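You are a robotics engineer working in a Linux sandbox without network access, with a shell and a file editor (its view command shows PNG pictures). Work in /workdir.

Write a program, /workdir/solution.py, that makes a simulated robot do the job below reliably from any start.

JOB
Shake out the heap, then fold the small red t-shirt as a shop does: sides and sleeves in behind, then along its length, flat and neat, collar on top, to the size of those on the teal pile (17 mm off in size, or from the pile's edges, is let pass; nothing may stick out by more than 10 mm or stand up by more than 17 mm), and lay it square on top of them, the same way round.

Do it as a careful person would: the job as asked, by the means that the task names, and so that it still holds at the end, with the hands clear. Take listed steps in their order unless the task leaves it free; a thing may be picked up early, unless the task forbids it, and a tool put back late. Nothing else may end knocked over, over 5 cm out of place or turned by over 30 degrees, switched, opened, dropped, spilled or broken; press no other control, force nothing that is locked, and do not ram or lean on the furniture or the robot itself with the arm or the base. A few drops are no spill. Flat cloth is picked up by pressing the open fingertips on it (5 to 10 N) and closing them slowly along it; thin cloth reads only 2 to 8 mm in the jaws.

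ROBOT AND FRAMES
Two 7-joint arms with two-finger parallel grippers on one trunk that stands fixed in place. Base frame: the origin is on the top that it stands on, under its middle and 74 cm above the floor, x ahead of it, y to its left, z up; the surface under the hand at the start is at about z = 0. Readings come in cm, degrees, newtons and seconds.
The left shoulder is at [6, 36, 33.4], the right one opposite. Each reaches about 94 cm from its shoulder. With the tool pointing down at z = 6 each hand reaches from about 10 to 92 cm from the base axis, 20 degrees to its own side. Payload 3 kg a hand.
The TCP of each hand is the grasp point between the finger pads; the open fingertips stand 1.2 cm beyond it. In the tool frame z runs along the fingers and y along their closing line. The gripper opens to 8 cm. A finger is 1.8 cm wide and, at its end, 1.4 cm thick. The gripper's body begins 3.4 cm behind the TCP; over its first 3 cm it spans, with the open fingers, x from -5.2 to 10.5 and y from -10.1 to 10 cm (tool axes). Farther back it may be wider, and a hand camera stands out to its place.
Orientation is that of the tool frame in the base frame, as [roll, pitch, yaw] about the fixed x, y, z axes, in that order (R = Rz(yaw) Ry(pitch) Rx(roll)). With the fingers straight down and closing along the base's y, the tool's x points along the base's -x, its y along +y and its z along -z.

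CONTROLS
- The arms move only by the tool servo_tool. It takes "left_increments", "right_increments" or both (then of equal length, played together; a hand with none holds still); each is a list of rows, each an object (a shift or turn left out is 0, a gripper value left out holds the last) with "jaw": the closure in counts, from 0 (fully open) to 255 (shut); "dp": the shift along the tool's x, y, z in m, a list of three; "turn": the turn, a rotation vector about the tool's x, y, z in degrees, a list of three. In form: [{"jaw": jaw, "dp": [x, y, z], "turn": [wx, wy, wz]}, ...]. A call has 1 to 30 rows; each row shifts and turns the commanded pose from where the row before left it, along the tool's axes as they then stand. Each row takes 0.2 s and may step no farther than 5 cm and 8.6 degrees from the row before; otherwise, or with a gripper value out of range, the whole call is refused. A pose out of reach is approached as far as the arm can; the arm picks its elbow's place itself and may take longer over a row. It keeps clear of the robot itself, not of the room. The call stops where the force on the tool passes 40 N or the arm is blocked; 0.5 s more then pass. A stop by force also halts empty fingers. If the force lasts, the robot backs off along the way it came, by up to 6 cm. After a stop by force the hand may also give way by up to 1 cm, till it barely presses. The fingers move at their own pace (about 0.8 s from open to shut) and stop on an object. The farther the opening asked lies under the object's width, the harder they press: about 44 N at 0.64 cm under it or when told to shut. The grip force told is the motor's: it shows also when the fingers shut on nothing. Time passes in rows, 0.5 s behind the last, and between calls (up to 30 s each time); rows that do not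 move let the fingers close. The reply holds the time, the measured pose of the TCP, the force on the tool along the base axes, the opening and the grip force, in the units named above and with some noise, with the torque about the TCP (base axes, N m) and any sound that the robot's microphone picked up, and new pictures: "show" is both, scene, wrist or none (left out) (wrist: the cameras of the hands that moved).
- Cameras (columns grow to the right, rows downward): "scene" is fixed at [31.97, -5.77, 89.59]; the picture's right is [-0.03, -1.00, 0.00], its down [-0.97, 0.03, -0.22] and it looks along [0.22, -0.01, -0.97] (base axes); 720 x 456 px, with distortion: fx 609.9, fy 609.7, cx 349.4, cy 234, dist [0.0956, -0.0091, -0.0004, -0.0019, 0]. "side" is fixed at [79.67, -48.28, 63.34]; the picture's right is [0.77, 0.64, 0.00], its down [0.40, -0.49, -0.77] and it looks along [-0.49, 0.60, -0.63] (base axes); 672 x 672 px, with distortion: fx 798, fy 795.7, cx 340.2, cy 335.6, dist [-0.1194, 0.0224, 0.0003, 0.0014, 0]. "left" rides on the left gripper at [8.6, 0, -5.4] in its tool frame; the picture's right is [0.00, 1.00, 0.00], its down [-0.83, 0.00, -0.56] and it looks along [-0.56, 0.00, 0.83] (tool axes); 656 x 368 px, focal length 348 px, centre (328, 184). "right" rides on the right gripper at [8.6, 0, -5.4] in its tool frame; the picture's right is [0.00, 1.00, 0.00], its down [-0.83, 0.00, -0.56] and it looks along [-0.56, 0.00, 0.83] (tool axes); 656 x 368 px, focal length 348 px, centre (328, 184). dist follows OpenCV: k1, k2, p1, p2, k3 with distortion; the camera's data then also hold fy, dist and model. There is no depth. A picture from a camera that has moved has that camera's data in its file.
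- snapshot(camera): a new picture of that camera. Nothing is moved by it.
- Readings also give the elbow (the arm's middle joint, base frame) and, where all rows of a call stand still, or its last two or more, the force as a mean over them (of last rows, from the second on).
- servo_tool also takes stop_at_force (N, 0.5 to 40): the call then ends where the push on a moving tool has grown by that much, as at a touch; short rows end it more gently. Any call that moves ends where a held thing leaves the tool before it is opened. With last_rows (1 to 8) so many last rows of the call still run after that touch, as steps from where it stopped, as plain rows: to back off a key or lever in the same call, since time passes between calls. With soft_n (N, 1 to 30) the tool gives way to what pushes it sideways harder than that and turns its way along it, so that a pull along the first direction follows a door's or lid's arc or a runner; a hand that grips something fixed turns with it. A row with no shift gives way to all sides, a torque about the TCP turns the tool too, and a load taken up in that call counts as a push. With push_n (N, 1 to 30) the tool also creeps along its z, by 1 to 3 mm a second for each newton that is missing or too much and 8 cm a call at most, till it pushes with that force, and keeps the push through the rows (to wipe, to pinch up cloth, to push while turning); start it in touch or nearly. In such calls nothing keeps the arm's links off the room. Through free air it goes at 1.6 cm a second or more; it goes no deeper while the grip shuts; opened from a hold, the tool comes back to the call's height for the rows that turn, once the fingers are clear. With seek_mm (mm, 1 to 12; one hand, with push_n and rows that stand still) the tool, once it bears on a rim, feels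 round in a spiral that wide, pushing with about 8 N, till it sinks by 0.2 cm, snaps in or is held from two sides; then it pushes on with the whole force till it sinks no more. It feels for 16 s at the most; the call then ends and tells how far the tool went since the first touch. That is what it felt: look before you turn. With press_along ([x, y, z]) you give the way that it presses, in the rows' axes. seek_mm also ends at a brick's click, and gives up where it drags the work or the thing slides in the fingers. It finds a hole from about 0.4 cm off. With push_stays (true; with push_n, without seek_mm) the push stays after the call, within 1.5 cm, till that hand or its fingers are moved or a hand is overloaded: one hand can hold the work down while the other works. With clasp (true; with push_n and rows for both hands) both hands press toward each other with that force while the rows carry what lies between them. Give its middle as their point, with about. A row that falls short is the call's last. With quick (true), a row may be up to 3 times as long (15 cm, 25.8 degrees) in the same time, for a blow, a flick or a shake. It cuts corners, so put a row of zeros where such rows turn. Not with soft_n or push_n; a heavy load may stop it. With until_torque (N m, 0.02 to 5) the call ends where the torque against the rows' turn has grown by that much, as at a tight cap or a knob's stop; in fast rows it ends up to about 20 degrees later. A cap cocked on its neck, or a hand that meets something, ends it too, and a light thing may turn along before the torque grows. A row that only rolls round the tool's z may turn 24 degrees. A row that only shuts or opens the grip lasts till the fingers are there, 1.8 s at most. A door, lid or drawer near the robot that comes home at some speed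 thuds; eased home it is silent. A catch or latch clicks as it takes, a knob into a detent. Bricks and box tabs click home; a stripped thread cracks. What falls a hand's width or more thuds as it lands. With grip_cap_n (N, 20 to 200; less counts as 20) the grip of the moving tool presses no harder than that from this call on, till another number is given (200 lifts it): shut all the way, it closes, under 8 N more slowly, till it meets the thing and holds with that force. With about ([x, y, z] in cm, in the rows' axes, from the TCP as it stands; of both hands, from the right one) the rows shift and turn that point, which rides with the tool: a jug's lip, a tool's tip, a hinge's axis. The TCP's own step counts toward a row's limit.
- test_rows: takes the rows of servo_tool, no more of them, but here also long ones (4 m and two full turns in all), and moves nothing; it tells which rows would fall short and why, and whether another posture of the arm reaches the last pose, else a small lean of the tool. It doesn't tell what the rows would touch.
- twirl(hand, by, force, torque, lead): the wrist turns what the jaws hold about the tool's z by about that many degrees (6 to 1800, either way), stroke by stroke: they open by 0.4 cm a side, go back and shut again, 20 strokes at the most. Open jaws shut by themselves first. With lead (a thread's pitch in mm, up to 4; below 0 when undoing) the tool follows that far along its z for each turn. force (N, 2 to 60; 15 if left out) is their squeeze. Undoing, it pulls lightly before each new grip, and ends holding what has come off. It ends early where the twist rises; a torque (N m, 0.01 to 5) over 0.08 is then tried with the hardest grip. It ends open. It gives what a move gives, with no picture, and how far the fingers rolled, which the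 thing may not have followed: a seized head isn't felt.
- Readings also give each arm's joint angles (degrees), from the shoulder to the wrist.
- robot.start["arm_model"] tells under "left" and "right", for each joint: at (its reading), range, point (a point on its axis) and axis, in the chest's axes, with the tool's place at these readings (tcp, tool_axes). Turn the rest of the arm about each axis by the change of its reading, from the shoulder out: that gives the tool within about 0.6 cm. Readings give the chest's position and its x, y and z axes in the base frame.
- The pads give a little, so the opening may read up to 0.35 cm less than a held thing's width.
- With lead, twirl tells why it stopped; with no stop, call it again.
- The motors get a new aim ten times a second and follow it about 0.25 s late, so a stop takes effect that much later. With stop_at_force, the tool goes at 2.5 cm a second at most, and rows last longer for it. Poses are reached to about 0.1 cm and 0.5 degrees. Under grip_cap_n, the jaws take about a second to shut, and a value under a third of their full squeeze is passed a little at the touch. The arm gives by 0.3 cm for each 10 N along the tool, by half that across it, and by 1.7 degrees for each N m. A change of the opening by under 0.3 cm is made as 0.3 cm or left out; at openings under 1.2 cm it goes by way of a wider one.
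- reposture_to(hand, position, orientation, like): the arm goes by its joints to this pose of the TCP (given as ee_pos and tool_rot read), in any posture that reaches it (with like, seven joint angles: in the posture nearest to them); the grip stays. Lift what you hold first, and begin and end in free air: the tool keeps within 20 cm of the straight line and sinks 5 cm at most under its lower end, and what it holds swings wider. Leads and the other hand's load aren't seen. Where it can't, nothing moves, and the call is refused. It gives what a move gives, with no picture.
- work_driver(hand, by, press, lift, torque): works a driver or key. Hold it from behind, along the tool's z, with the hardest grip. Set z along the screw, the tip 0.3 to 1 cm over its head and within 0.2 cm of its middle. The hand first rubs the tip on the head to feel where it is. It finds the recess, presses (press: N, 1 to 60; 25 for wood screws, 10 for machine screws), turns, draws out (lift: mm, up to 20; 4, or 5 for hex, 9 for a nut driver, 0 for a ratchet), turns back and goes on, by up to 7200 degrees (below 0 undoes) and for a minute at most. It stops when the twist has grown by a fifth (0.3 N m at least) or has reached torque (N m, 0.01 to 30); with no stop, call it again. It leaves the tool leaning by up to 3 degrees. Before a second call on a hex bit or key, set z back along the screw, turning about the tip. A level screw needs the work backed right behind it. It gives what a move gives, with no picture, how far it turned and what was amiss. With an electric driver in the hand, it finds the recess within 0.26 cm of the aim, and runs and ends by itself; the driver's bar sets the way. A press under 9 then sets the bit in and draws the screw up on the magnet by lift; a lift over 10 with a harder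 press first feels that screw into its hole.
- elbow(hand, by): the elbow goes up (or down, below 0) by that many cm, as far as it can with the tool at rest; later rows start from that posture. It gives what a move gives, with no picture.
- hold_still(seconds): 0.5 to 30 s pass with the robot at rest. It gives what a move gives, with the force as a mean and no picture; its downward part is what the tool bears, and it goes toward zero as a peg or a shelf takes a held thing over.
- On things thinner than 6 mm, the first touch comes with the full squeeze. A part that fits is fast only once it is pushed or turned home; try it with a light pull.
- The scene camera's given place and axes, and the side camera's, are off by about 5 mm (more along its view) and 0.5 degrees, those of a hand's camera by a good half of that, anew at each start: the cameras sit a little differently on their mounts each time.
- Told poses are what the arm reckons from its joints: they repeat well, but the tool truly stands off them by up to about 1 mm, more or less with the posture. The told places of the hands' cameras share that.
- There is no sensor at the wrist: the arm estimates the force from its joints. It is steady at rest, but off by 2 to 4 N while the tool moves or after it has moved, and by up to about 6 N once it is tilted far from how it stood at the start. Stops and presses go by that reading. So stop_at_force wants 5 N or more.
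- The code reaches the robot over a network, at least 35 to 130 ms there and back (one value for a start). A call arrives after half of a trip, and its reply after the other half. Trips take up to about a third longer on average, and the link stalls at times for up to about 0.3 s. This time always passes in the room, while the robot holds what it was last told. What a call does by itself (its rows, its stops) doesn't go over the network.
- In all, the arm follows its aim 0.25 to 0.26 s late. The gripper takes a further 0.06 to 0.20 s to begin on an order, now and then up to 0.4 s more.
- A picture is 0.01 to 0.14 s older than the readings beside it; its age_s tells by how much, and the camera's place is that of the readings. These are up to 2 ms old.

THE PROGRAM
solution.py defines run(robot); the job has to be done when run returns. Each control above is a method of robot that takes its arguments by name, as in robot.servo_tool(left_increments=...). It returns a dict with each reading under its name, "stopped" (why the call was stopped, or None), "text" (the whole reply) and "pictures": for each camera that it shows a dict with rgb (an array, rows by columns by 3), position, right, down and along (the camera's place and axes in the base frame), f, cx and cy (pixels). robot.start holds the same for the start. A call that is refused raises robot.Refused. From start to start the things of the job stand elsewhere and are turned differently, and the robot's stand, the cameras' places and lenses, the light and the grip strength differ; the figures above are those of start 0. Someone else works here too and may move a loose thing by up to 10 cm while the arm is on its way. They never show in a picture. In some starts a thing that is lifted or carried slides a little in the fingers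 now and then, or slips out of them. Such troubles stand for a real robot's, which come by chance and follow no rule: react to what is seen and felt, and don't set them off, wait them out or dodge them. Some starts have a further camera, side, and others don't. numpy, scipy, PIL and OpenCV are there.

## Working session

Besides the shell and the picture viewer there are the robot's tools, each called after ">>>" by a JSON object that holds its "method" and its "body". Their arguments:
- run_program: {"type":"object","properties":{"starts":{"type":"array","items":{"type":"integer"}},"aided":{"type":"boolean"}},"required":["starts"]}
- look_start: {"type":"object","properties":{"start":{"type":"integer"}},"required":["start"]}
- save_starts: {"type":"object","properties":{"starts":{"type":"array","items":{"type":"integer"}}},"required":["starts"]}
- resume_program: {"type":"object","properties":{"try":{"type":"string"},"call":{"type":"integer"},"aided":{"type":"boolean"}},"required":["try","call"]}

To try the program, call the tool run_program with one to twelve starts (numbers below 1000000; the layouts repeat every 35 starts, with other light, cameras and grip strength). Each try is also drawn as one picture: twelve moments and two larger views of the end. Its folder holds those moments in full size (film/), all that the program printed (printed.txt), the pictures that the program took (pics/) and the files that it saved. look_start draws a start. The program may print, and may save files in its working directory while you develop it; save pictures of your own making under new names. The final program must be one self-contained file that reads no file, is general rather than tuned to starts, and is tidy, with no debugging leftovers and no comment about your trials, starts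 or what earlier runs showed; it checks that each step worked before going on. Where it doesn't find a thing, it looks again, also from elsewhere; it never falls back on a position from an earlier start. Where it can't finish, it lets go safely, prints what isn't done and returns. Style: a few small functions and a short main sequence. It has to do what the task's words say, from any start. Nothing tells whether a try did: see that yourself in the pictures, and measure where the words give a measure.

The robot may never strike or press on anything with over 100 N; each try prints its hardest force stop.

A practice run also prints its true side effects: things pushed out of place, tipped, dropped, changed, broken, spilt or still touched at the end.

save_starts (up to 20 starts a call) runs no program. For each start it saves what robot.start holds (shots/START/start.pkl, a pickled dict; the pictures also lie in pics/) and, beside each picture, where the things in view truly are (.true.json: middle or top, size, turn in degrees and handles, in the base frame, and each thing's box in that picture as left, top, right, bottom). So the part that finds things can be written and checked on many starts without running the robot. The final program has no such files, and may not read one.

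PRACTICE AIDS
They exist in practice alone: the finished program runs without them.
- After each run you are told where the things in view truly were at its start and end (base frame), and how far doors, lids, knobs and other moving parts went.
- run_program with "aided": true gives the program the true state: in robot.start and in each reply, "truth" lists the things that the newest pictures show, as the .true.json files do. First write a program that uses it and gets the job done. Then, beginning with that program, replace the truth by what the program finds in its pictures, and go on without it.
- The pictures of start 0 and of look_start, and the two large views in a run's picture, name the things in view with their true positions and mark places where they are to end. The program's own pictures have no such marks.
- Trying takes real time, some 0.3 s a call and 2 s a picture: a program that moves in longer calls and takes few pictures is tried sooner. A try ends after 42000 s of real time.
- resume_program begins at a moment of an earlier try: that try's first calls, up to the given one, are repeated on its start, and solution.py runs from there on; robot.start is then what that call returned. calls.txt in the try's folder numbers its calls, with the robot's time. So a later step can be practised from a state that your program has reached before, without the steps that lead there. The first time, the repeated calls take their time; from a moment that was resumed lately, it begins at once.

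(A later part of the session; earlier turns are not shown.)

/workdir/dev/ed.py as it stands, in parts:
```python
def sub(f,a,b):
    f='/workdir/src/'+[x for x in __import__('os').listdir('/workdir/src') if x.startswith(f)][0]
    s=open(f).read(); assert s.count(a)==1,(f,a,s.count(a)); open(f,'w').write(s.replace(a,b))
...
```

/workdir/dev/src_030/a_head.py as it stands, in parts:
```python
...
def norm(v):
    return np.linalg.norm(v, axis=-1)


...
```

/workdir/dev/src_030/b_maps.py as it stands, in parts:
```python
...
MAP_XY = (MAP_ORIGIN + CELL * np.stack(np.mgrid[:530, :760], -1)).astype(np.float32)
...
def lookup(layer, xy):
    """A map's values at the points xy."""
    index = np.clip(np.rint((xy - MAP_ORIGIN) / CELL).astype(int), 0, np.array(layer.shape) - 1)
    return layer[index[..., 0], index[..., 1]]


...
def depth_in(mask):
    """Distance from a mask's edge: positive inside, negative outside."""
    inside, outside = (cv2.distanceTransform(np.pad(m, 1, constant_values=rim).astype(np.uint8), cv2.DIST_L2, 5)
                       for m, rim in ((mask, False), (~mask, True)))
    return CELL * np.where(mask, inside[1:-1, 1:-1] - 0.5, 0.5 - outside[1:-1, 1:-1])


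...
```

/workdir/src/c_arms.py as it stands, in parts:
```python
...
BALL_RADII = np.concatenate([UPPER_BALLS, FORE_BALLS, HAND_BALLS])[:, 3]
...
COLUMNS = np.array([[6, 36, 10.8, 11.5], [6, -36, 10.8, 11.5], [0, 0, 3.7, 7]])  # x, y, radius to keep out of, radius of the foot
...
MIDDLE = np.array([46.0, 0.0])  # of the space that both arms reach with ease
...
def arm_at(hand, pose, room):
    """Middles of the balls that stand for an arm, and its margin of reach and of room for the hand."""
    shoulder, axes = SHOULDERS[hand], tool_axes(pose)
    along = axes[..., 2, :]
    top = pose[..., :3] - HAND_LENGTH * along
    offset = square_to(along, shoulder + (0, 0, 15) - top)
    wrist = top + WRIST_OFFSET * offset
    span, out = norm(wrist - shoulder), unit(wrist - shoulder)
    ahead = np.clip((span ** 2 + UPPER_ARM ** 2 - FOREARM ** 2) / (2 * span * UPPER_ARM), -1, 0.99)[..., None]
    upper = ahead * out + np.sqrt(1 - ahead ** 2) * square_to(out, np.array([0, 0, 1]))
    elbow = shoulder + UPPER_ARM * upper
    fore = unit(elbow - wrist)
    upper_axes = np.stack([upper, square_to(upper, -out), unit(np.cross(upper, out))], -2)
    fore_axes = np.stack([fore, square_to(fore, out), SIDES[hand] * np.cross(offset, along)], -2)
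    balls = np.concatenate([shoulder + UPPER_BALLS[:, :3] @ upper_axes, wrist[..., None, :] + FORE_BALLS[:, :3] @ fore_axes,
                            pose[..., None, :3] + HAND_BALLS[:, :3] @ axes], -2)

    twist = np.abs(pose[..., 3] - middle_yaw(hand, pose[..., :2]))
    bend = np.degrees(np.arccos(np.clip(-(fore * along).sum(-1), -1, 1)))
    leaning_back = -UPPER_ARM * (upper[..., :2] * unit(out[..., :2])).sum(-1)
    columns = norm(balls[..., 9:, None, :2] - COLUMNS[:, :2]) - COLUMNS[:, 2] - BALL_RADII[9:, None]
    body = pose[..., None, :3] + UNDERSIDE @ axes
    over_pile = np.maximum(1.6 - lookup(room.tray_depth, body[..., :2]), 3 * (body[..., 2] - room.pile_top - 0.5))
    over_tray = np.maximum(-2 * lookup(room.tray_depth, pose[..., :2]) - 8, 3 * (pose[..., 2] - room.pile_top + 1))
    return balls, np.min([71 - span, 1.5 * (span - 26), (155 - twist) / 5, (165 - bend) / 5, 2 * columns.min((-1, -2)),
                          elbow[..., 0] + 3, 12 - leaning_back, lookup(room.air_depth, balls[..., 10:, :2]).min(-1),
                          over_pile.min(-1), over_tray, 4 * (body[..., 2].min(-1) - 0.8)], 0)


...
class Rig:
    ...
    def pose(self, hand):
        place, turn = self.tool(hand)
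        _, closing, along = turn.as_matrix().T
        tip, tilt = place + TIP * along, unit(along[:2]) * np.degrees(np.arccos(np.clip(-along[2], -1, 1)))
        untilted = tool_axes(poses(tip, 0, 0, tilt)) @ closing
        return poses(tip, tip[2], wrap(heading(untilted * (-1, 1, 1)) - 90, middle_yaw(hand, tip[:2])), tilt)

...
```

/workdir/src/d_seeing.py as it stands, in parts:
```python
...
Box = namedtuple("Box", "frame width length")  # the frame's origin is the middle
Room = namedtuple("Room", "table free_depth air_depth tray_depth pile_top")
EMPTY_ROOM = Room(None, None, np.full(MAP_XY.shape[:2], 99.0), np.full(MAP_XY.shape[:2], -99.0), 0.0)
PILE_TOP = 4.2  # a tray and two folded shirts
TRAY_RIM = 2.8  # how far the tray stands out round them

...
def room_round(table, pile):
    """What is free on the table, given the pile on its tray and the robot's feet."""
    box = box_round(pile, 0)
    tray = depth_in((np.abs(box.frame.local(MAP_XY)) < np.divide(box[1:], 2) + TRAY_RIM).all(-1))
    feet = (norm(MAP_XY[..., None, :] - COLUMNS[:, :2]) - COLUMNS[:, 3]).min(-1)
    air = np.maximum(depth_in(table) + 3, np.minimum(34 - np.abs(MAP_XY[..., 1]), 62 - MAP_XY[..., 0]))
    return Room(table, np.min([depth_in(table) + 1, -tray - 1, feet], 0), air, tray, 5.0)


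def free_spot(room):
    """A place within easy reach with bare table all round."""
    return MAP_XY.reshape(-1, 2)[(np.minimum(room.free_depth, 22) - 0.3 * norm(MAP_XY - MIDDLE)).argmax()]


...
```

```bash
cd /workdir && cat src/f_*.py src/g_*.py
```

```text
# ---------------------------------------------------------------- handling cloth

def approach(rig, room, station, opening, hands=BOTH):
    """Bring the empty hands down to a station from the roomiest place above it."""
    apart, shifts = station[:, :2] - station[::-1, :2], np.vstack([(0, 0), 5 * direction(np.arange(0, 360, 45))])
    above = np.array([moved(station, shift) for shift in shifts])
    above[..., :2] += np.clip(30 - norm(apart), 0, 4)[:, None] * unit(apart)
    above[..., 2] += 15
    above = eased(np.where(np.isin(BOTH, hands)[:, None], above, station), room)[0]
    rig.jump(above[np.argmax(np.minimum(margins(above, room), 4) - 0.1 * norm(shifts) - 0.02 * norm(above[..., 4:]).sum(1))], room)
    rig.go(moved(station, z=station[:, 2] + 3), station, hands=hands, opening=opening)


def press(rig, hands):
    """Press the fingertips down until they sink no farther."""
    for rows in (7, 4, 6, 6, 6):
        here = rig.station()
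        rig.play([here] * rows, hands, push_n=7)
        if (here - rig.station())[:, 2].max() < 0.15:
            return


def pinch(rig, room, station, opening, toward, clear=1.0, hands=BOTH, down_to=np.inf):
    """Press the open fingertips on the cloth and close them along it, to meet at the station; tells whether they hold it.

    While they close, the hands shift by half the opening times `toward`: one finger then stands still.
    """
    start = moved(station, -opening / 2 * toward)
    start[hands, :3] -= clear * tool_axes(start)[hands, 2]
    approach(rig, room, start, opening, hands)
    press(rig, hands)
    here, shut = rig.station(), np.linspace(0, 1, 7)
    here[:, 2] = np.minimum(here[:, 2], down_to + 0.015 * norm(here[:, 4:]))
    rig.play([moved(here, k * opening / 2 * toward) for k in np.r_[shut, 1, 1, 1]], hands, dict(enumerate(opening * (1 - shut))))
    for _ in range(3):
        rig.play([moved(rig.station(), z=here[:, 2] + 1)], hands, {0: 0})
        if not rig.now["stopped"]:
            break
    if rig.holds(hands):
        return True
    let_go(rig, -toward, 1, hands=hands)
    return False


def let_go(rig, way, sweep, opening=2.4, hands=BOTH):
    """Open the fingers the way that the cloth is to fall, sweep on to lay its edge over, and rise."""
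    here = rig.station()
    steps = [(k * opening / 2, 0) for k in (0.33, 0.67, 1)]
    steps += [(opening / 2 + k * sweep, z) for k, z in ((0.3, 0), (0.65, 0), (1, 0.2), (1.3, 1.5), (1.3, 5), (1.3, 8))]
    path = [moved(here, shift * way, here[:, 2] + z) for shift, z in steps]
    for _ in range(3):
        rig.play(path, hands, dict(enumerate(np.linspace(rig.gaps(hands).max(), opening, 4)[1:])))
        if rig.gaps(hands).min() > opening - 0.5 or not rig.is_at(here, hands):
            break
    if not rig.is_at(path[-1], hands):
        rig.go(path[-1], hands=hands, opening=opening)


def shake_and_lay(rig, room, lay, sweep):
    """Pull the hanging shirt taut between the hands, shake it, and lay it down."""
    half = min(norm(np.diff(rig.station()[:, :2], axis=0))[0] / 2, lay.half - 1)
    spots = [abreast(lay.frame, np.r_[half, [lay.half] * 3], v + np.array([0, 0, -5, 5]), 47)[lay.way]
             for v in (40, 29, 18)]
    slack, taut = best_of(spots, room, (0.4, 0.2, 0))[:2]
    rig.travel(slack, room, 47)
    rig.raise_elbows()
    rig.go(taut, step=0.5, stop_at_force=5)
    rig.check_hold()
    here = rig.station()
    flick = np.r_[5 * direction(lay.frame.angle), 2, 0, 0, 0]
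    half = norm(np.diff(here[:, :2], axis=0))[0] / 2 - (0.5 if rig.now["stopped"] else 0.1)
    here[:, :2] = here[:, :2].mean(0) + half * unit(here[:, :2] - here[:, :2].mean(0))
    rig.play([here + k * flick for k in (0, 1, -1, 1, -1, 0, 0, 0)], quick=True)
    rig.check_hold()
    rig.go(eased(lay_paths(lay.frame, half)[lay.way], room)[0], step=3.5)
    rig.check_hold()
    let_go(rig, -direction(lay.frame.angle), sweep, 4)


def spread_by_tips(rig, room, mask, tried, lay):
    """Take the shirt by two far tips and lay it out, which lets its hem fall free; tells whether it was laid."""
    pairs, worth = far_tips(mask, tried)
    paths = np.concatenate([pick_paths(Frame((a + b) / 2, heading(a - b) - 90), norm(a - b) / 2 - 1.6, 0) for a, b in pairs])
    if merits_of(paths, room).max() < -1:
        fetch(rig, room, mask)
        return False
    path = best_of(paths, room, np.repeat(2 * worth + CHANCE.normal(0, 0.5, len(worth)), 2))
    if not pinch(rig, room, path[0], 3.5, np.array([0.1, 0]), clear=3):
        return False
    rig.go(path[1:])
    shake_and_lay(rig, room, lay, 0)
    return True


def fold_over(rig, room, path, way, opening, hands=BOTH):
    """Pinch the cloth at the start of a path, carry it over and lay it down; tells whether the fingers got hold of it."""
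    start = path[0].copy()
    start[hands, 2] = 0
    if not pinch(rig, room, start, opening, way, hands=hands):
        return False
    rig.go(path[1:-1], hands=hands, step=1.6)
    rig.check_hold(hands)
    let_go(rig, way, 2, hands=hands)
    return True


def alone(frame, line, room):
    """The better hand's path through a line of [u, v, z], and that hand."""
    paths, merits = eased(single_paths(frame, np.asarray(line, float), room), room)
    hand = int(np.argmax(merits - 0.02 * np.abs(norm(frame.at(line[0][:2]) - SHOULDERS[:, :2]) - 50)))
    return paths[hand], (hand,)


def fetch(rig, room, mask):
    """Carry the shirt with one hand to a free place."""
    spot, goal = MAP_XY.reshape(-1, 2)[(depth_in(mask) + np.minimum(np.abs(room.tray_depth), 6)).argmax()], free_spot(room)
    top, far = room.pile_top * (lookup(room.tray_depth, spot) > -4), norm(goal - spot)
    path, hands = alone(Frame(spot, heading(goal - spot)), [(0, 0, top), (0, far / 3, 42), (0, far - 6, 42), (0, far + 6, 4)], room)
    if pinch(rig, room, moved(path[0], z=path[0, :, 2] - top), 4, np.array([0.1, 0]), 3.5 + top, hands):
        rig.go(path[1:], hands=hands)
        let_go(rig, unit(goal - spot), 0, 5, hands)


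def stroke_sleeve(rig, room, frame, side):
    """Stroke a sleeve from its seam to its cuff."""
    path, hands = alone(frame, np.array([(12, 33, 8), (12, 33, 1), (23, 28, 1), (24, 28, 9)]) * (side, 1, 1), room)
    approach(rig, room, path[0], 0, hands)
    rig.go(path[1:], hands=hands, step=1.3)


def pat(rig, room, frame, lines, z, opening=2.0, spacing=4.0):
    """Press the cloth down to the height z, spot by spot along a polyline of [u, v]."""
    spots = trace(lines, spacing)[:, ::-1] * MIRROR
    path, hands = alone(Frame(frame.origin, frame.angle + 90), np.pad(spots, ((0, 0), (0, 1))), room._replace(pile_top=-1))
    path[..., 4:] = path[norm(path[..., 4:]).sum(1).argmax(), :, 4:]
    approach(rig, room, moved(path[0], z=np.maximum(path[0, :, 2], z + 3.5)), opening, hands)
    for first in range(0, len(path), 6):
        rig.play([moved(spot, z=z + up) for spot in path[first:first + 6] for up in (3.5, 0.8, 0, 0, 3.5)], hands)
        require(not rig.now["stopped"], "the patting was cut short")


# ---------------------------------------------------------------- the steps of the job

Plans = namedtuple("Plans", "pile spread regrip fold")
NO_POINTS = np.zeros((0, 2))


def look_round(rig, room):
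    """Find the table, the pile and the red shirt's mask, and take the shirt off the pile if it lies there."""
    for aside in (0, 8, -4, 0):
        pictures = survey(rig, room, aside)
        table = find_table(pictures) if room.table is None else room.table
        pictures = [balanced(picture, table) for picture in pictures]
        teal, red = (patch_in(pictures, test, 3.5, table) for test in (is_teal, is_red))
        if area(red) > 60:
            if area(teal) > 320 or (area(teal) > 200 and depth_in(teal)[red].max() < -3):
                survey_hook(pictures)
                return room_round(table, teal), red_patch(pictures, table)
            fetch(rig, room_round(table, teal | red), red)
    raise Trouble("the red shirt and the pile are not both in view")


def renewed(plans, rig, room):
    """Where to lay the shirt; planned afresh if the pile has been moved."""
    if plans is not None and norm(plans.pile.frame.origin - MAP_XY[room.tray_depth > 0].mean(0)) < 2:
        return plans
    pile = look_at_pile(rig, room)
    return plan_hook(room, pile, Plans(pile, lays_to_spread(room), *lays_by_hem(pile, room)))


def promise(lay, plans):
    """The merit of a lay together with the last one, which has to turn the shirt over so that its sleeves fall outward."""
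    return min(lay.merit, plans.fold[1 - lay.next_way].merit) + 0.05 * lay.merit


def next_hem_lay(picks, face_down, plans):
    """The way to pick the hem and the lay to put it down; changing the way turns the shirt over."""
    options = [(min(picks[1 - lay.way] + 1, lay.merit) + 0.6, 1 - lay.way, lay) for lay in plans.fold if not face_down]
    options += [(min(picks[way] + 1, promise(lay, plans)), way, lay) for lay in plans.regrip for way in BOTH
                if face_down in (None, way != lay.way)]
    return max(options, key=lambda option: option[0] + 0.01 * option[2].merit)[1:]


def lies_face_down(rig, room, frame, mask):
    collar = Frame(frame.at((0, bounds_of(mask, frame)[1, 1])), frame.angle)
    pictures = opposite_views(rig, room, np.r_[collar.at((0, -5)), 0], frame.angle, 32, 15)
    contrast = neckline_contrast(pictures, collar)
    note("neck", pictures, frame=tuple(collar), value=contrast)
    return facing_hook(frame, contrast < 1.2)


def look_at_spread(rig, room, frame):
    """The frame and mask of the shirt that was just laid, and how far its sleeves reach out; None for that if it is askew."""
    pictures, mask = close_look(rig, room, frame, (23, 0.3), 62)
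    frame = fitted(mask, frame, BODY)
    spans = np.array([side * cuff_of(mask, frame, side)[0] for side in SIDES])
    note("flat", pictures, mask=mask, frame=tuple(frame), value=(misfit_of(mask, frame, BODY), spans, bounds_of(mask, frame)[:, 1]))
    return frame, mask, spans if misfit_of(mask, frame, BODY) < 1.2 and bounds_of(mask, frame)[1, 1] > NECK[1] else None


def smooth_sleeves(rig, room, frame, mask, spans):
    """Stroke out the sleeves that lie folded over, and look again."""
    stuck = np.zeros(2, bool)
    for _ in range(2):
        short, before = (spans < FULL_SPAN) & ~stuck, spans
        if short.any():
            for side in SIDES[short]:
                stroke_sleeve(rig, room, frame, side)
            frame, mask, spans = look_at_spread(rig, room, frame)
            if spans is None:
                break
            stuck = spans < before + 0.5
    return frame, mask, spans


def shake_out(rig):
    """Shake the shirt and lay it until it lies flat and face down where it can be folded."""
    room, plans, face_down, tried = EMPTY_ROOM, None, None, NO_POINTS
    for _ in range(ROUNDS):
        room, mask = look_round(rig, room)
        rig.room = room
        plans = renewed(plans, rig, room)
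        hem, width, misfit = find_hem(mask, tried)
        note("survey", SURVEY, mask=mask, value=(misfit, width))
        if misfit > CHANCE.uniform(1.3, 1.8):
            if spread_by_tips(rig, room, mask, tried, max(plans.spread, key=lambda lay: promise(lay, plans))):
                tried = rig.station()[:, :2]
            face_down = None
            continue
        paths, picks = eased(pick_paths(hem, width / 2 - HEM_INSET), room)
        if picks.max() < -1.5:
            tried, face_down = paths[0, 0, :, :2], None
            continue
        way, lay = next_hem_lay(picks, face_down, plans)
        note("hem", None, value=(picks, way, lay.way, lay.next_way, lay.frame))
        if not pinch(rig, room, paths[way, 0], 3.2, direction(hem.angle)):
            continue
        rig.go(paths[way, 1:])
        shake_and_lay(rig, room, lay, 2 * (way != lay.way))
        tried, face_down = rig.station()[:, :2] if misfit > 1 else NO_POINTS, None
        frame, mask, spans = look_at_spread(rig, room, lay.frame)
        if spans is None:
            continue
        tried, face_down = NO_POINTS, lies_face_down(rig, room, frame, mask)
        if STROKES or not face_down:
            frame, mask, spans = smooth_sleeves(rig, room, frame, mask, spans)
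        if face_down and lay.next_way is None and spans is not None and spans.min() > LEAST_SPAN:
            return room, plans.pile, frame, mask
    raise Trouble("the shirt does not come to lie flat")


ROUNDS, THICK, FULL_SPAN, LEAST_SPAN, SHORTER = 8, 1.5, 22.2, 18.5, 0.7
STROKES = False


def fold_side(rig, room, frame, mask, side, width):
    """Fold one side and its sleeve in over the back; returns the new mask."""
    thickness = THICK + np.array([0.6 * (side < 0), 0])  # the second sleeve comes to lie on the first
    for bite in (2.2, 2.6, 3.0):
        mask = mask & (room.tray_depth < -2.5)
        hem = edge_of(mask, frame, (side * 12, 10), (0, -1))[1]
        corner = edge_of(mask, frame, (0, hem + 2.5), (side, 0))
        grips = np.array([cuff_of(mask, frame, side) - (side * (bite + 0.6), 1), corner - (side * bite, 1.1)])
        path = best_of(side_fold_paths(frame, side, grips, width, thickness[:, None, None]), room)
        folded = fold_over(rig, room, path, direction(frame.angle - 90 * side), bite + 1.2)
        pictures, mask = close_look(rig, room, frame, (21, 0.5), 60)
        if folded:
            break
    edges = np.array([edge_of(mask, frame, (0, v), (side, 0))[0] for v in (4, 12, 20, 28, 36)])
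    note("side", pictures, mask=mask, frame=tuple(frame), value=edges)
    require(np.abs(side * edges - width / 2).max() < 3.5, "a side is not folded in straight")
    return mask


def fold_length(rig, room, frame, mask, pile):
    """Fold the hem up to the collar; returns the frame of the fold and the packet's length."""
    for bite in (2.4, 2.8, 3.2):
        frame, _ = centred(mask, frame, np.arange(4, 38, 3))
        grips = np.array([edge_of(mask, frame, (side * GRIP_HALF, 10), (0, -1)) + (0, bite) for side in SIDES])
        crease = bounds_of(mask, frame)[1, 1] - pile.length + SHORTER
        path = best_of(length_fold_paths(frame, grips, crease - CREASE), room)
        if fold_over(rig, room, path, direction(frame.angle), bite + 1.2):
            break
        _, mask = close_look(rig, room, frame, (21, 0.5), 60)
    pictures, mask = close_look(rig, room, frame, (crease + pile.length / 2, 1.2), 42)
    frame, widths = centred(mask, frame, crease + np.linspace(0.15, 0.75, 7) * pile.length)
    start, end = bounds_of(mask, frame)[:, 1]
    note("length", pictures, mask=mask, frame=tuple(frame), value=(widths, start - crease, end - start))
    require(max(abs(widths.max() - pile.width), abs(end - start - pile.length)) < 2.5, "the packet has the wrong size")
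    return Frame(frame.at((0, start)), frame.angle), end - start


CREASE = 1.3


def stack(rig, room, fold, length, pile, bite=3.0):
    """Take the packet by its fold and lay it on the pile, collar up."""
    (lift, lifting), (put, putting) = (eased(paths, room) for paths in transfer_paths(fold, bite, length, pile))
    way = np.minimum(lifting, putting).argmax()
    require(any(pinch(rig, room, lift[way, 0], bite + 1.5, direction(fold.angle), 2.2, down_to=0.95) for _ in range(2)),
            "the fingers do not get hold of the packet")
    probe(rig, "pinched")
    rig.go(lift[way, 1:], step=2)
    rig.travel(put[way, 0], room, length + 6, step=2)
    probe(rig, "over")
    rig.check_hold()
    rig.go(put[way, 1:], step=1.6)
    rig.check_hold()
    probe(rig, "put")
    let_go(rig, -direction(pile.frame.angle), 0, 3)


def check_stack(rig, room, pile):
    """Measure the shirt on the pile against what is let pass."""
    pictures, mask = close_look(rig, room, pile.frame, (0, PILE_TOP + 1.2), 42)
    bounds, edges = bounds_of(mask, pile.frame), edges_of(mask, pile.frame)
    off = bounds - np.outer((-0.5, 0.5), np.add(pile[1:], ROUNDING))
    teal, bump = patch_in(pictures, is_teal, PILE_TOP - 1, room.table), unevenness(pictures, mask, pile.frame)
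    note("pile", pictures, mask=mask, frame=tuple(pile.frame), value=(bounds[1] - bounds[0], edges[1] - edges[0], off.ravel(), np.abs(bounds - edges).ravel(), bump))
    require(area(teal & (depth_in(mask) < -2.5)) < 4 and np.abs(off).max() < 1.7, "the shirt is not square on the pile")
    require(np.abs(off[1] - off[0]).max() < 1.7, "the shirt is not of the pile's size")
    require((np.abs(bounds - edges) < [[1, 1], [1, 1 + COLLAR_TIPS]]).all(), "a part of the shirt sticks out")
    require(bump < 1.6, "a part of the shirt stands up")


ROUNDING, COLLAR_TIPS = 0.5, 0.7


def flatten(rig, room, pile):
    """Pat the shirt on the pile down."""
    pat(rig, room, pile.frame, [(8, 7), (8, -9), (4, -9), (4, 7), (-4, 7), (-4, -9), (-8, -9), (-8, 7)], PILE_TOP + 1.5)


def fold_and_stack(rig):
    room, pile, frame, mask = shake_out(rig)
    for side in SIDES:
        mask = fold_side(rig, room, frame, mask, side, pile.width)
    fold, length = fold_length(rig, room, frame, mask, pile)
    pile = look_at_pile(rig, room)
    stack(rig, room, fold, length, pile)
    flatten(rig, room, pile)
    check_stack(rig, room, pile)


def set_down(rig, room):
    """Put whatever the hands still hold on the table, and take them clear of it."""
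    here = rig.station()
    hands = tuple(hand for hand in BOTH if 0.08 < rig.now[NAMES[hand] + "_finger_gap"] < 1.5)
    if hands and here[hands, 2].min() > 14 and room.table is not None:
        with suppress(Trouble):
            rig.go(eased(moved(here, free_spot(room) - here[hands, :2].mean(0), 14)[None], room)[0], hands=hands[:1] if norm(here[0, :2] - here[1, :2]) > 50 else BOTH, step=3)
    if hands:
        let_go(rig, np.zeros(2), 0, 4, hands)


def run(robot):
    rig = Rig(robot)
    for _ in range(ATTEMPTS):
        try:
            fold_and_stack(rig)
            print("The red shirt lies folded on the pile.")
            return
        except (Trouble, robot.Refused) as trouble:
            print("Setback:", trouble)
            note("setback", None, value=str(trouble))
            set_down(rig, rig.room)
    print("Not done: the red shirt does not lie neatly folded on the pile.")


ATTEMPTS = 4
```

```bash
cd /workdir && cat dev/e29.py dev/e34.py dev/hooks.py dev/devlog.py dev/build.sh dev/t9.py; ls dev
```

```text
def experiment(rig):
    global RIG, TAPER, ROUNDS, ATTEMPTS
    RIG = rig; k = claim(); ATTEMPTS = 2; ROUNDS = 6
    TAPER = ((0.2, 0.5), (0.4, 0.8))[k % 2]
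    log('NOTE PARAMS', TAPER)
    main(rig.robot)
def one_stack(rig, room, fold, length, pile, bite=3.0):
    hang, target = length - bite, Frame(pile.frame.origin, pile.frame.angle + 180)
    lift = np.stack([np.zeros(4), bite + hang * np.array([0, 0.1, 0.5, 0.6])], -1)
    put = np.stack([np.zeros(5), length / 2 - bite + PUT_ON - np.array([hang + 3, hang + 3, hang / 2 + 3, 3, 0])], -1)
    xy = np.concatenate([fold.at(lift), target.at(put)])
    z = np.r_[0, 5, 0.7 * hang, hang + 11, PILE_TOP + np.array([hang + 7, hang + 2.5, hang / 2 + 2.5, PUT_DROP + 0.6, PUT_DROP])]
    opts = []
    for hand, flip in product(BOTH, (90, -90)):
        yaw = np.repeat([wrap(f.angle + flip, middle_yaw(hand, f.origin)) for f in (fold, target)], (4, 5))
        opts.append(one_hand(hand, poses(xy, z, yaw), room))
    paths, merits = eased(np.array(opts), room); log('NOTE merits', 0, merits)
    k = np.argmax(merits - 0.003 * np.ptp(paths[..., 3], axis=1).sum(-1)); path, hands = paths[k], (k // 2,)
    require(pinch(rig, room, path[0], bite + 1.5, direction(fold.angle), 2.2, hands, down_to=0.95), 'no hold')
    rig.go(path[1:4], hands=hands, step=2)
    pass
    rig.go(path[4], hands=hands, step=2)
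    for c in ('left',): rig.robot.snapshot(camera=c)
    rig.go(path[5:], hands=hands, step=1.6)
    rig.check_hold(hands)
    let_go(rig, -direction(pile.frame.angle), 0, 3, hands)


def experiment(rig):
    global RIG, TAPER, ROUNDS, ATTEMPTS, stack
    RIG = rig; k = claim(); ATTEMPTS = 1; ROUNDS = 6
    stack = one_stack
    TAPER = (0.1, 0.9)
    log('NOTE PARAMS', stack.__name__)
    main(rig.robot)
RIG = None
def fmt(v):
    if isinstance(v, (list, tuple, np.ndarray)): return '[' + ' '.join(fmt(x) for x in v) + ']'
    return ('%.2f' % v).rstrip('0').rstrip('.') if isinstance(v, (float, np.floating)) else str(v)
def note(tag, pictures, value=None, **kw):
    if pictures: save(RIG, tag, pictures, value=value, **kw)
    log('NOTE', tag, RIG.robot.n, fmt(value), 'top', (RIG.robot.things.get('red') or {}).get('top_z') if pictures else '')
def truth_down(frame):
    c = frame.local(np.array(RIG.robot.things['red']['own_corners'])[:, :2]); return bool(c[0, 0] < c[1, 0])
def facing_hook(frame, said):
    if 'red' in RIG.robot.things and said != truth_down(frame): log('NOTE FACING WRONG'); return not said
    return said
def plan_hook(room, pile, plans):
    pickle.dump(dict(room=tuple(room), pile=(tuple(pile.frame), pile.width, pile.length)), open('room.pkl', 'wb'))
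    log('PILE', fmt(pile)); log('PLAN', fmt([l[:4] for p in plans[1:] for l in p])); return plans
def probe(rig, tag, cams=('left', 'right')):
    if 'red' not in rig.robot.things: return
    for c in cams: rig.robot.snapshot(camera=c)
    s = rig.station(); fr = Frame(s[:, :2].mean(0), heading(s[0, :2] - s[1, :2]) - 90); t = rig.robot.things['red']
    P = np.array(t['own_corners'] + [t['neck']])
    log('NOTE', tag, rig.robot.n, 'z', fmt(s[:, 2]), 'tilt', fmt(norm(s[:, 4:]).round()), fmt(np.c_[fr.local(P[:, :2]), P[:, 2]].round(1)))
def survey_hook(p):
    global SURVEY; SURVEY = p


# ---- dev
import pickle, time
LOG = open('log.txt', 'w')
def log(*a): print(*a, file=LOG, flush=True)
np.set_printoptions(precision=2, suppress=True, linewidth=200)
class Spy:
    def __init__(s, robot): s.r = robot; s.start = robot.start; s.n = 0; s.truth = robot.start.get('truth') or []; s.Refused = robot.Refused; s.clock = 0; s.saved = 0; s.things = {}
    def __getattr__(s, name):
        def call(**kw):
            t = time.time(); s.n += 1
            try: r = getattr(s.r, name)(**kw)
            except s.Refused as e: log('REFUSED', s.n, name, kw.get('hand'), np.round(kw.get('position', 0), 1), e); raise
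            for x in r.get('truth') or []:
                if 'red' in x['name']: s.things['red'] = x
                if 'shirt tray' in x['name']:
                    o = s.things.setdefault('tray', x)
                    if norm(np.subtract(x['centre'], o['centre'])) > 0.5: log('NOTE MOVED', s.n, np.subtract(x['centre'], o['centre'])[:2], x['yaw'] - o['yaw']); s.things['tray'] = x
            if 'left_ee_pos' in r and name != 'test_rows':
                g = Rig(s); g.now = r; s.clock = r['clock']
                log(f"#{s.n} real {time.time()-t:.0f} clk {r['clock']}", *[f"{h[0]} {g.pose(i).round(1).tolist()} F{r[h+'_force']} g{r[h+'_finger_gap']}" for i, h in enumerate(NAMES)],
                    str(r['stopped'])[:60], [k for k in kw if 'incr' not in k], len(kw.get('left_increments') or kw.get('right_increments') or []), name[:5],
                    'J', *[np.rint(r[h + '_joint angles']).astype(int).tolist() for h in NAMES], 'E', *[np.rint(r[h + '_elbow']).astype(int).tolist() for h in NAMES])
            return r
        return call
def small(p): return dict(p, rgb=p['rgb'].astype(np.float16) if p['rgb'].dtype != np.uint8 else p['rgb'])
def save(rig, tag, pictures, **kw):
    s = rig.robot
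    pickle.dump(dict(kw, tag=tag, n=s.n, clock=s.clock, truth=s.things.get('red'), pictures=[small(p) for p in pictures]), open(f'look{s.saved:02d}.pkl', 'wb')); s.saved += 1
    log('LOOK', s.saved - 1, tag, 'call', s.n, s.things.get('red'))
import os
def claim():
    for k in range(1000):
        try: os.mkdir(f'/workdir/dev/claims/{k}'); return k
        except FileExistsError: pass
def restore(run, look):
    r = pickle.load(open(f'/workdir/runs/{run}/room.pkl', 'rb')); pickle.dump(r, open('room.pkl', 'wb'))
    d = pickle.load(open(f'/workdir/runs/{run}/look{look:02d}.pkl', 'rb'))
    return Room(*r['room']), Box(Frame(*r['pile'][0]), *r['pile'][1:]), Frame(*d['frame']), d.get('mask')
def which(rig, table):
    """the entry of table {(run, call): ...} whose logged pose equals the present one"""
    import re
    best = []
    for (run, call) in table:
        lines = [l for l in open(f'/workdir/runs/{run}/log.txt') if l.startswith('#') and int(l.split()[0][1:]) <= call]
        p = np.array([eval(x) for x in re.findall(r' [lr] (\[[^\]]*\])', lines[-1])])
        best.append((np.abs(p - rig.station())[:, :3].sum(), run, call))
    log('WHICH', sorted(best)); return min(best)[1:]
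def looker(rig, room):
    def look(tag, frame, v, distance=55, z=0.3):
        pictures, mask = close_look(rig, room, frame, v, distance, z); save(rig, tag, pictures, mask=mask, frame=tuple(frame))
        t = rig.robot.things.get('red') or {}; print(tag, rig.robot.n, t.get('lies_open'), t.get('top_z'), end='; '); return mask
    return look
main = run
def run(robot):
    rig = Rig(Spy(robot))
    try: experiment(rig)
    except Trouble as e: print('TROUBLE', rig.robot.n, e); log('TROUBLE', e, rig.now['text'])
cd /workdir; cat src/[a-z]_*.py dev/devlog.py dev/hooks.py ${1:-dev/exp.py} > solution.py; cd /tmp && python -c "exec(open('/workdir/solution.py').read())"
rm -rf /workdir/dev/claims; mkdir /workdir/dev/claims
exec(open('dev/t8.py').read())
for s in map(int,sys.argv[1:]):
    room,pile=room_of(s); t=time.time()
    (R,F),S=lays_by_hem(pile,room),lays_to_spread(room)
    pickle.dump([(l.merit,tuple(l.frame),l.way) for l in F],open(f'data/plans{s}.pkl','wb'))
    put=merits_of(transfer_paths(pile.frame,3,22,pile)[1],room)
    print('%2d'%s,'%2.0fs'%(time.time()-t),' / '.join('%3.0f %3.0f %4.0f: %4.1f'%(*l.frame.origin,l.frame.angle,l.merit) for l in F),'| regrip',np.array([l.merit for l in R]),'spread',np.array([l.merit for l in S]),'put',put,flush=True)
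base0.py
base1.py
build.sh
claims
collect.py
devlog.py
e13.py
e15.py
e16.py
e18.py
e19.py
e20.py
e21.py
e22.py
e23.py
e25.py
e27.py
e28.py
e29.py
e30.py
e31.py
e32.py
e34.py
ed.py
exp.py
exp_reach.py
fake.py
fk.py
geo.py
h.py
hooks.py
l.sh
lay.py
looks.py
m.py
n.py
p.sh
sheet0.py
sheet1.py
src_027
src_028
src_030
starts.py
t1.py
t10.py
t11.py
t12.py
t13.py
t14.py
t15.py
t16.py
t17.py
t18.py
t19.py
t2.py
t20.py
t21.py
t22.py
t23.py
t24.py
t25.py
t26.py
t27.py
t28.py
t29.py
t3.py
t30.py
t4.py
t5.py
t6.py
t7.py
t8.py
t9.py
v.py
w.py
```

```bash
cd /workdir && cat dev/t8.py dev/ed.py dev/l.sh dev/n.py; python dev/n.py 034 143 148 165 167 173 158 | cut -c1-260; for s in 143 148 165; do grep '^#' runs/034/$s/log.txt | tail -2 | cut -c1-420; done
```

```text
import pickle, cv2, numpy as np, sys, time,os,glob
sys.path.insert(0,'dev')
np.set_printoptions(precision=1,suppress=True,linewidth=200)
exec(''.join(open(f).read() for f in sorted(glob.glob('src/[a-z]_*.py'))))
def room_of(s):
    d=pickle.load(open(f'data/s{s}.pkl','rb')); T=np.load(f'data/table{s}.npy')
    V=[balanced(v,T) for v in d['views'][:6]]
    if d['truth']:
        top=max([x for x in d['truth'] if 'teal' in x['name']],key=lambda x:x['centre'][2]); P=Frame(np.array(top['centre'][:2]),top['yaw']+90)
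    else: P=box_round(patch_in(V,is_teal,3.7,T),-100).frame
    return room_round(T,patch_in(V,is_teal,3.5,T)),Box(P,18.3,22.0)
def sub(f,a,b):
    f='/workdir/src/'+[x for x in __import__('os').listdir('/workdir/src') if x.startswith(f)][0]
    s=open(f).read(); assert s.count(a)==1,(f,a,s.count(a)); open(f,'w').write(s.replace(a,b))
def fun(f,name,new):
    """replace a top-level function"""
    import re
    f='/workdir/src/'+[x for x in __import__('os').listdir('/workdir/src') if x.startswith(f)][0]
    s=open(f).read(); m=re.search(r'^def %s\(.*?(?=\n\n\n|\n*\Z)'%name,s,re.S|re.M); assert m,name
    rest=s[m.end():]
    open(f,'w').write(s[:m.start()]+(new.strip('\n')+rest if new.strip() else rest.lstrip('\n')))
#!/bin/sh
# l.sh RUN start from to [J]
awk -v a=$3 -v b=$4 '/^#/{n=substr($1,2)+0; if(n>=a&&n<=b)print}' /workdir/runs/$1_start$2/log.txt | sed -e 's/real [0-9]* //; s/, /,/g; s/\.0\([],]\)/\1/g; s/-0\([],]\)/0\1/g; s/None //; s/\[\] //' -e "s/\['hand','position','orientation','like'\] 0 //" | sed "s/ F\[[^]]*\]//g; s/clk [0-9.]* //" | if [ -z "$5" ]; then sed 's/ J .*//'; else cat; fi
"""n.py RUN [starts] : compact notes"""
import sys,glob,re
for f in sorted(glob.glob(f'/workdir/runs/{sys.argv[1]}_start*/log.txt')):
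    s=f.split('start')[1].split('/')[0]
    if sys.argv[2:] and s not in sys.argv[2:]: continue
    o=[]
    for l in open(f):
        if not l.startswith('NOTE'): continue
        w=l.split(); t=w[1]; x=[float(v) for v in re.findall(r'-?\d+\.?\d*',' '.join(w[3:]).split(' top')[0])]
        if t=='survey': o.append('S%.1f'%(x[0] if len(x)>1 else 9))
        elif t=='hem': o.append('H%s:%d>%d%s(%d,%d,%d)'%(w[2],x[2],x[3],'F' if 'None' in l else '>%d'%x[4],*x[-3:]))
        elif t=='flat': o.append('f%.1f/%.0f/%.0f'%tuple(x[:3])+('/%.1f'%x[4] if len(x)>4 else ''))
        elif t=='neck': o.append('UP' if x[0]>1.2 else 'dn')
        elif t=='side': o.append('side%s'%w[2])
        elif t=='length': o.append('LEN%s %.1fx%.1f'%(w[2],max(x[:7]),x[-1]))
        elif t=='pile': o.append('\n   PILE'+' '.join(w[2:])+'\n  ')
        elif t=='setback': o.append('!!%s %s\n  '%(w[2],' '.join(w[3:-1]).replace('a move was cut short: ','')[:36]))
        elif t in('PARAMS','FACING'): o.append(' '.join(w[2:]))
        elif t=='MOVED': o.append(' '.join(w[1:]))
    print(s,' '.join(o).strip())
143 one_stack S9.0 MOVED 20 [ 0. -22.8] -174.0 MOVED 21 [ 0. 22.8] 174.0 MOVED 21 [ 0. -22.8] -174.0 MOVED 22 [ 0. 22.8] 174.0 MOVED 22 [ 0. -22.8] -174.0 MOVED 23 [ 0. 22.8] 174.0 MOVED 23 [ 0. -22.8] -174.0 MOVED 24 [ 0. 22.8] 174.0 MOVED 24 [ 0. -22.8] -174
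   MOVED 33 [ 0. 22.8] 174.0
148 one_stack S9.0 MOVED 20 [ -8.1 -16.5] -189.0 MOVED 21 [ 8.1 16.5] 189.0 MOVED 21 [ -8.1 -16.5] -189.0 MOVED 22 [ 8.1 16.5] 189.0 MOVED 22 [ -8.1 -16.5] -189.0 MOVED 23 [ 8.1 16.5] 189.0 MOVED 23 [ -8.1 -16.5] -189.0 MOVED 24 [ 8.1 16.5] 189.0 MOVED 24 [ -8
158 one_stack S9.0 S0.9 H45:1>0F(32,-25,0) f0.9/24/21/43.6 dn side83 !!86 out of reach
165 one_stack S9.0 !!30 out of reach
167 one_stack S9.0 !!31 out of reach
173 one_stack S9.0 MOVED 20 [ -7. -13.] -170.0 MOVED 21 [ 7. 13.] 170.0 MOVED 21 [ -7. -13.] -170.0 MOVED 22 [ 7. 13.] 170.0 MOVED 22 [ -7. -13.] -170.0 MOVED 23 [ 7. 13.] 170.0 MOVED 23 [ -7. -13.] -170.0 MOVED 24 [ 7. 13.] 170.0 MOVED 24 [ -7. -13.] -170.0 Mgrep: runs/034/143/log.txt: No such file or directory
grep: runs/034/148/log.txt: No such file or directory
grep: runs/034/165/log.txt: No such file or directory
```

```bash
cd /workdir && for s in 143 148 165 167 173; do n=$(grep '^#' runs/034_start$s/log.txt | tail -1 | cut -d' ' -f1 | tr -d '#'); echo == $s; grep -h setback runs/034_start$s/log.txt; grep -h '^PLAN' runs/034_start$s/log.txt | cut -c1-140;  sh dev/l.sh 034 $s 28 $n J | tail -3 | cut -c1-260; done
```

```text
== 143
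NOTE setback 32 a move was cut short: out of reach top 
PLAN [[0.84 [[42.5 -25] 100] 0 0] [1.65 [[25 -22.5] 60] 0 1] [1.98 [[45 12.5] -120] 1 0] [1.53 [[45 -17.5] 100] 1 1] [2.78 [[25 -25] 50] 0 0
#32 l [7.1,-14,42.8,-30,25.1,7] g0.61 r [40.1,-35.1,42.2,150.1,-7.8,-35.1] g0.29 30 servo J [162,-10,-59,108,-31,91,78] [22,-29,-1,134,-30,96,-126] E [10,30,65] [-2,-39,65]
#33 l [29.4,10.6,14,-29.8,35,24.4] g0.49 r [62.3,-10.5,14,150.1,-7.8,-35.2] g0.29 15 servo J [122,-10,-58,158,-64,60,85] [29,41,4,86,-27,82,-106] E [13,33,65] [29,-22,52]
#34 l [29.4,10.6,22.1,-30.1,35.2,24.2] g4.0 r [62.3,-10.6,22,150.2,-7.8,-35] g3.97 9 servo J [117,-30,-49,157,-63,79,79] [29,35,5,84,-26,90,-110] E [17,43,64] [27,-23,55]
== 148
NOTE setback 34 a move was cut short: out of reach top 
PLAN [[0.78 [[37.5 -25] 80] 0 0] [1.93 [[22.5 -25] 60] 0 1] [2.04 [[45 2.5] -130] 1 0] [-1.29 [[37.5 -22.5] 80] 1 1] [1.88 [[22.5 5] -50] 0 
#32 l [5.7,-12.6,1,-29.8,-17.4,10] g0.35 r [41.7,-33.4,1,150.2,0.2,0.1] g0.29 28 servo J [70,31,15,129,16,34,41] [0,18,2,160,-11,2,-138] E [12,14,56] [24,-36,61]
#33 l [4.5,-14.5,5.4,-30.2,-17.3,10.1] g3.97 r [40.7,-35.2,6.1,149.7,0.4,0] g3.97 9 servo J [71,26,16,127,15,40,44] [-11,5,11,165,-5,10,-145] E [11,15,58] [17,-37,64]
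#34 l [4.5,-14.4,5.5,-30.2,-17.3,10.2] g3.97 r [40.6,-35.2,9,150.6,-0.3,0.3] g3.97 1 servo J [71,26,16,127,15,40,44] [-12,-2,14,166,3,17,-151] E [11,15,58] [13,-36,65]
== 165
NOTE setback 30 a move was cut short: out of reach top 
PLAN [[-0.62 [[37.5 -22.5] 80] 0 0] [1.14 [[20 -27.5] 60] 0 1] [2.17 [[42.5 10] -120] 1 0] [0.52 [[45 17.5] -100] 1 1] [2.31 [[37.5 -27.5] 9
#30 l [5.2,-14.2,42.6,-29.8,22.1,-12.7] g0.38 r [39.9,-35,42.5,150.1,-24.3,-2.3] g0.28 30 servo J [162,-30,-52,123,-50,79,96] [11,-23,-7,124,-3,103,-145] E [19,33,63] [2,-38,66]
#31 l [27.3,10.6,14.2,-30,9.3,16.3] g0.38 r [61.4,-10.4,13.9,150.6,14.9,-24.9] g0.28 15 servo J [124,-31,-71,158,-56,60,69] [27,26,5,112,-42,51,-90] E [20,43,62] [25,-26,58]
#32 l [27.2,10.6,22.2,-30,9.5,16.6] g3.98 r [61.5,-10.3,21.8,150.2,14.8,-25.1] g3.98 9 servo J [116,-42,-56,155,-50,76,65] [26,19,6,111,-38,58,-95] E [20,49,60] [22,-27,61]
== 167
NOTE setback 31 a move was cut short: out of reach top 
PLAN [[0.87 [[42.5 -25] 100] 0 0] [1.54 [[32.5 22.5] -70] 0 1] [2.03 [[45 -10] 130] 1 0] [1.51 [[45 -17.5] 100] 1 1] [2.61 [[30 20] -70] 0 0
#31 l [33.6,33.9,42.3,-140.4,-35.1,-2.3] g0.35 r [4.3,8.1,42.6,40.1,15.2,-16.6] g0.31 30 servo J [45,-33,-35,128,-5,113,-121] [163,-18,-56,111,-24,101,71] E [1,47,64] [13,-31,65]
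#32 l [60.7,13.1,13.8,-140.2,9.4,1] g0.35 r [31.4,-13,14.1,40.3,6.1,-13.3] g0.31 16 servo J [53,22,-29,125,12,28,-124] [118,-38,-76,157,-61,61,52] E [20,24,60] [21,-48,60]
#33 l [60.7,13.2,21.8,-140.2,9.6,0.9] g3.96 r [31.4,-13.1,22.2,40,6.1,-13.3] g4.0 9 servo J [56,13,-34,123,4,38,-119] [110,-47,-60,155,-53,75,48] E [17,27,63] [20,-53,58]
== 173
NOTE setback 32 a move was cut short: out of reach top 
PLAN [[0.14 [[42.5 -32.5] 80] 0 0] [2.34 [[20 -27.5] 50] 0 1] [2.08 [[47.5 2.5] -130] 1 0] [-2.06 [[37.5 7.5] -110] 1 1] [1.44 [[22.5 0] -40
#30 l [5.3,-11.9,1,-40,-15.5,13.3] g0.54 r [37.6,-39.6,1,139.9,-7.3,6.2] g0.26 24 servo J [67,32,19,129,7,36,38] [-10,15,5,162,21,12,-166] E [13,14,56] [22,-38,62]
#31 l [3.8,-13.5,3.9,-40,-15.3,13.1] g3.96 r [36.4,-41.2,6,139.8,-7.8,6.2] g3.94 9 servo J [68,29,20,127,7,40,41] [-10,2,0,166,13,22,-162] E [12,15,57] [15,-37,65]
#32 l [3.8,-13.5,3.9,-40,-15.3,13.1] g3.96 r [36.3,-41.1,7.5,139.8,-7.8,6.2] g3.94 2 servo J [68,29,20,127,7,40,41] [-10,-2,0,166,11,25,-160] E [12,15,57] [13,-37,65]
```

```bash
cd /workdir && cat dev/lay.py; python dev/lay.py 3 8 10 12 13 16 18 19 20 27 29 30
```

```text
"""lay.py : sheet of all layouts with table, pile and planned frames"""
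exec(open('dev/t8.py').read())
ims=[]
for s in map(int,sys.argv[1:]):
    room,pile=room_of(s); im=np.full(room.table.shape+(3,),70,np.uint8); im[room.table]=(150,190,210); im[room.tray_depth>0]=(130,130,0)
    px=lambda p:tuple(((np.asarray(p)-MAP_ORIGIN)/CELL).astype(int)[::-1].tolist())
    for c in COLUMNS: cv2.circle(im,px(c[:2]),int(c[2]/CELL),(255,255,255),-1)
    cv2.arrowedLine(im,px(pile.frame.at((0,-8))),px(pile.frame.at((0,10))),(255,255,255),5,tipLength=0.3)
    f=f'data/plans{s}.pkl'
    if os.path.exists(f):
        for (m,fr,w),col in zip(pickle.load(open(f,'rb')),((0,0,255),(255,0,0))):
            cv2.polylines(im,[np.array([px(p) for p in Frame(*fr).at(SHIRT)])],True,col,4)
    im=cv2.resize(im[::-1,::-1],None,fx=0.3,fy=0.3,interpolation=cv2.INTER_AREA); cv2.putText(im,str(s),(3,16),0,0.6,(0,255,255),2); ims.append(im)
n=6; ims+=[ims[0]*0]*(-len(ims)%n); cv2.imwrite('viz/a.jpg',np.vstack([np.hstack(ims[i:i+n]) for i in range(0,len(ims),n)]))
```

View /workdir/viz/a.jpg

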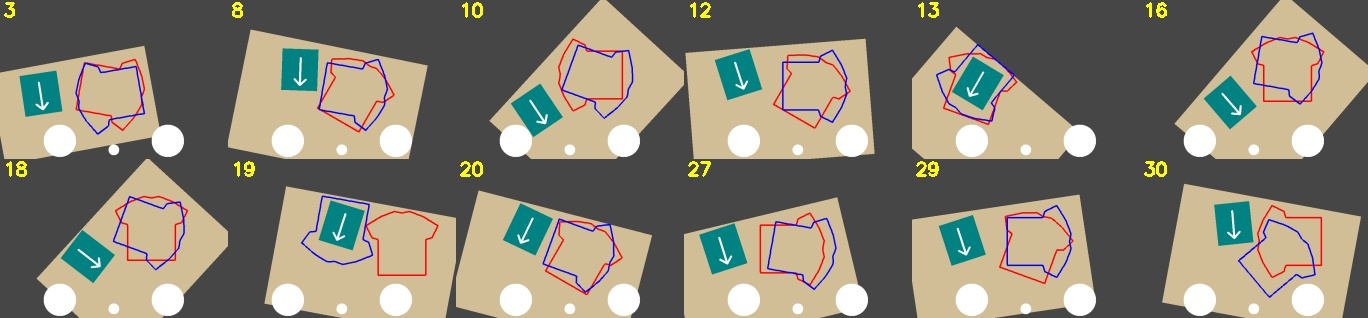

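```bash
cd /workdir && cp -r src dev/src_034 && cat > /tmp/ed1.py <<'EOF'
exec(open('/workdir/dev/ed.py').read())
# arms
sub('c',"    columns = norm(balls[..., 9:, None, :2] - COLUMNS[:, :2]) - COLUMNS[:, 2] - BALL_RADII[9:, None]\n",
"""    columns = norm(balls[..., 5:, None, :2] - COLUMNS[:, :2]) - COLUMNS[:, 2] - BALL_RADII[5:, None]
    columns[..., :4, :2] = np.inf  # the forearm passes above the shoulders, though not above the mast
""")
sub('c',"np.min([71 - span, 1.5 * (span - 26),","np.min([1.5 * (70.3 - span), 1.5 * (span - 26),")
sub('c',"elbow[..., 0] + 3, 12 - leaning_back,","elbow[..., 0] + 3, 12 - leaning_back, (pose[..., 0] - 10) / 2,")
sub('c',"-2 * lookup(room.tray_depth, pose[..., :2]) - 8,","-2 * lookup(room.tray_depth, pose[..., :2]) - 7,")
# room
sub('d','"table free_depth air_depth tray_depth pile_top")','"table table_depth free_depth air_depth tray_depth pile_top")')
sub('d','Room(None, None, np.full','Room(None, None, None, np.full')
sub('d','TRAY_RIM = 2.8','TRAY_RIM = 3.5')
sub('d',"Room(table, np.min([depth_in(table) + 1, -tray - 1, feet], 0), air, tray, 5.0)","Room(table, depth_in(table), np.minimum(-tray - 0.5, feet), air, tray, 5.0)")
sub('d',"    return MAP_XY.reshape(-1, 2)[(np.minimum(room.free_depth, 22) - 0.3 * norm(MAP_XY - MIDDLE)).argmax()]",
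"""    spare = np.minimum(room.free_depth, room.table_depth)
    return MAP_XY.reshape(-1, 2)[(np.minimum(spare, 22) - 0.3 * norm(MAP_XY - MIDDLE)).argmax()]""")
EOF
python /tmp/ed1.py; grep -h "NOTE flat" runs/0[23]*/log.txt | awk '{print $4,$5,$6,$7,$8}' | tr -d '[]' | awk '$1<1.2{print $5-$4}' | sort -n | tr '\n' ' '; grep -n "free_depth\|red_patch" src/*.py | cut -c1-170
```

```text
1.9 1.9 1.9 1.9 1.9 1.9 2 2 2 2 2 2 2.1 2.1 2.1 2.1 2.1 2.1 2.1 2.2 2.2 2.3 2.3 2.3 2.3 2.3 2.4 2.4 2.4 2.4 2.4 2.4 2.4 2.4 2.4 2.4 2.4 2.5 2.5 2.5 2.5 2.5 2.5 2.6 2.6 2.6 2.7 2.7 2.7 2.7 2.7 2.7 2.7 2.7 2.7 2.7 2.8 2.8 2.8 2.8 2.8 2.8 2.9 3 3 3.1 3.2 3.2 3.3 3.4 3.4 3.5 42.63 42.77 43.03 43.12 43.26 43.83 src/d_seeing.py:6:Room = namedtuple("Room", "table table_depth free_depth air_depth tray_depth pile_top")
src/d_seeing.py:99:    spare = np.minimum(room.free_depth, room.table_depth)
src/d_seeing.py:103:def red_patch(pictures, table, z=0.3):
src/d_seeing.py:240:    return pictures, red_patch(pictures, room.table, z)
src/e_plans.py:81:    return reduce(np.minimum, (lookup(room.free_depth, frames.at([point]))[..., 0] for point in outline))
src/g_steps.py:19:                return room_round(table, teal), red_patch(pictures, table)
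```

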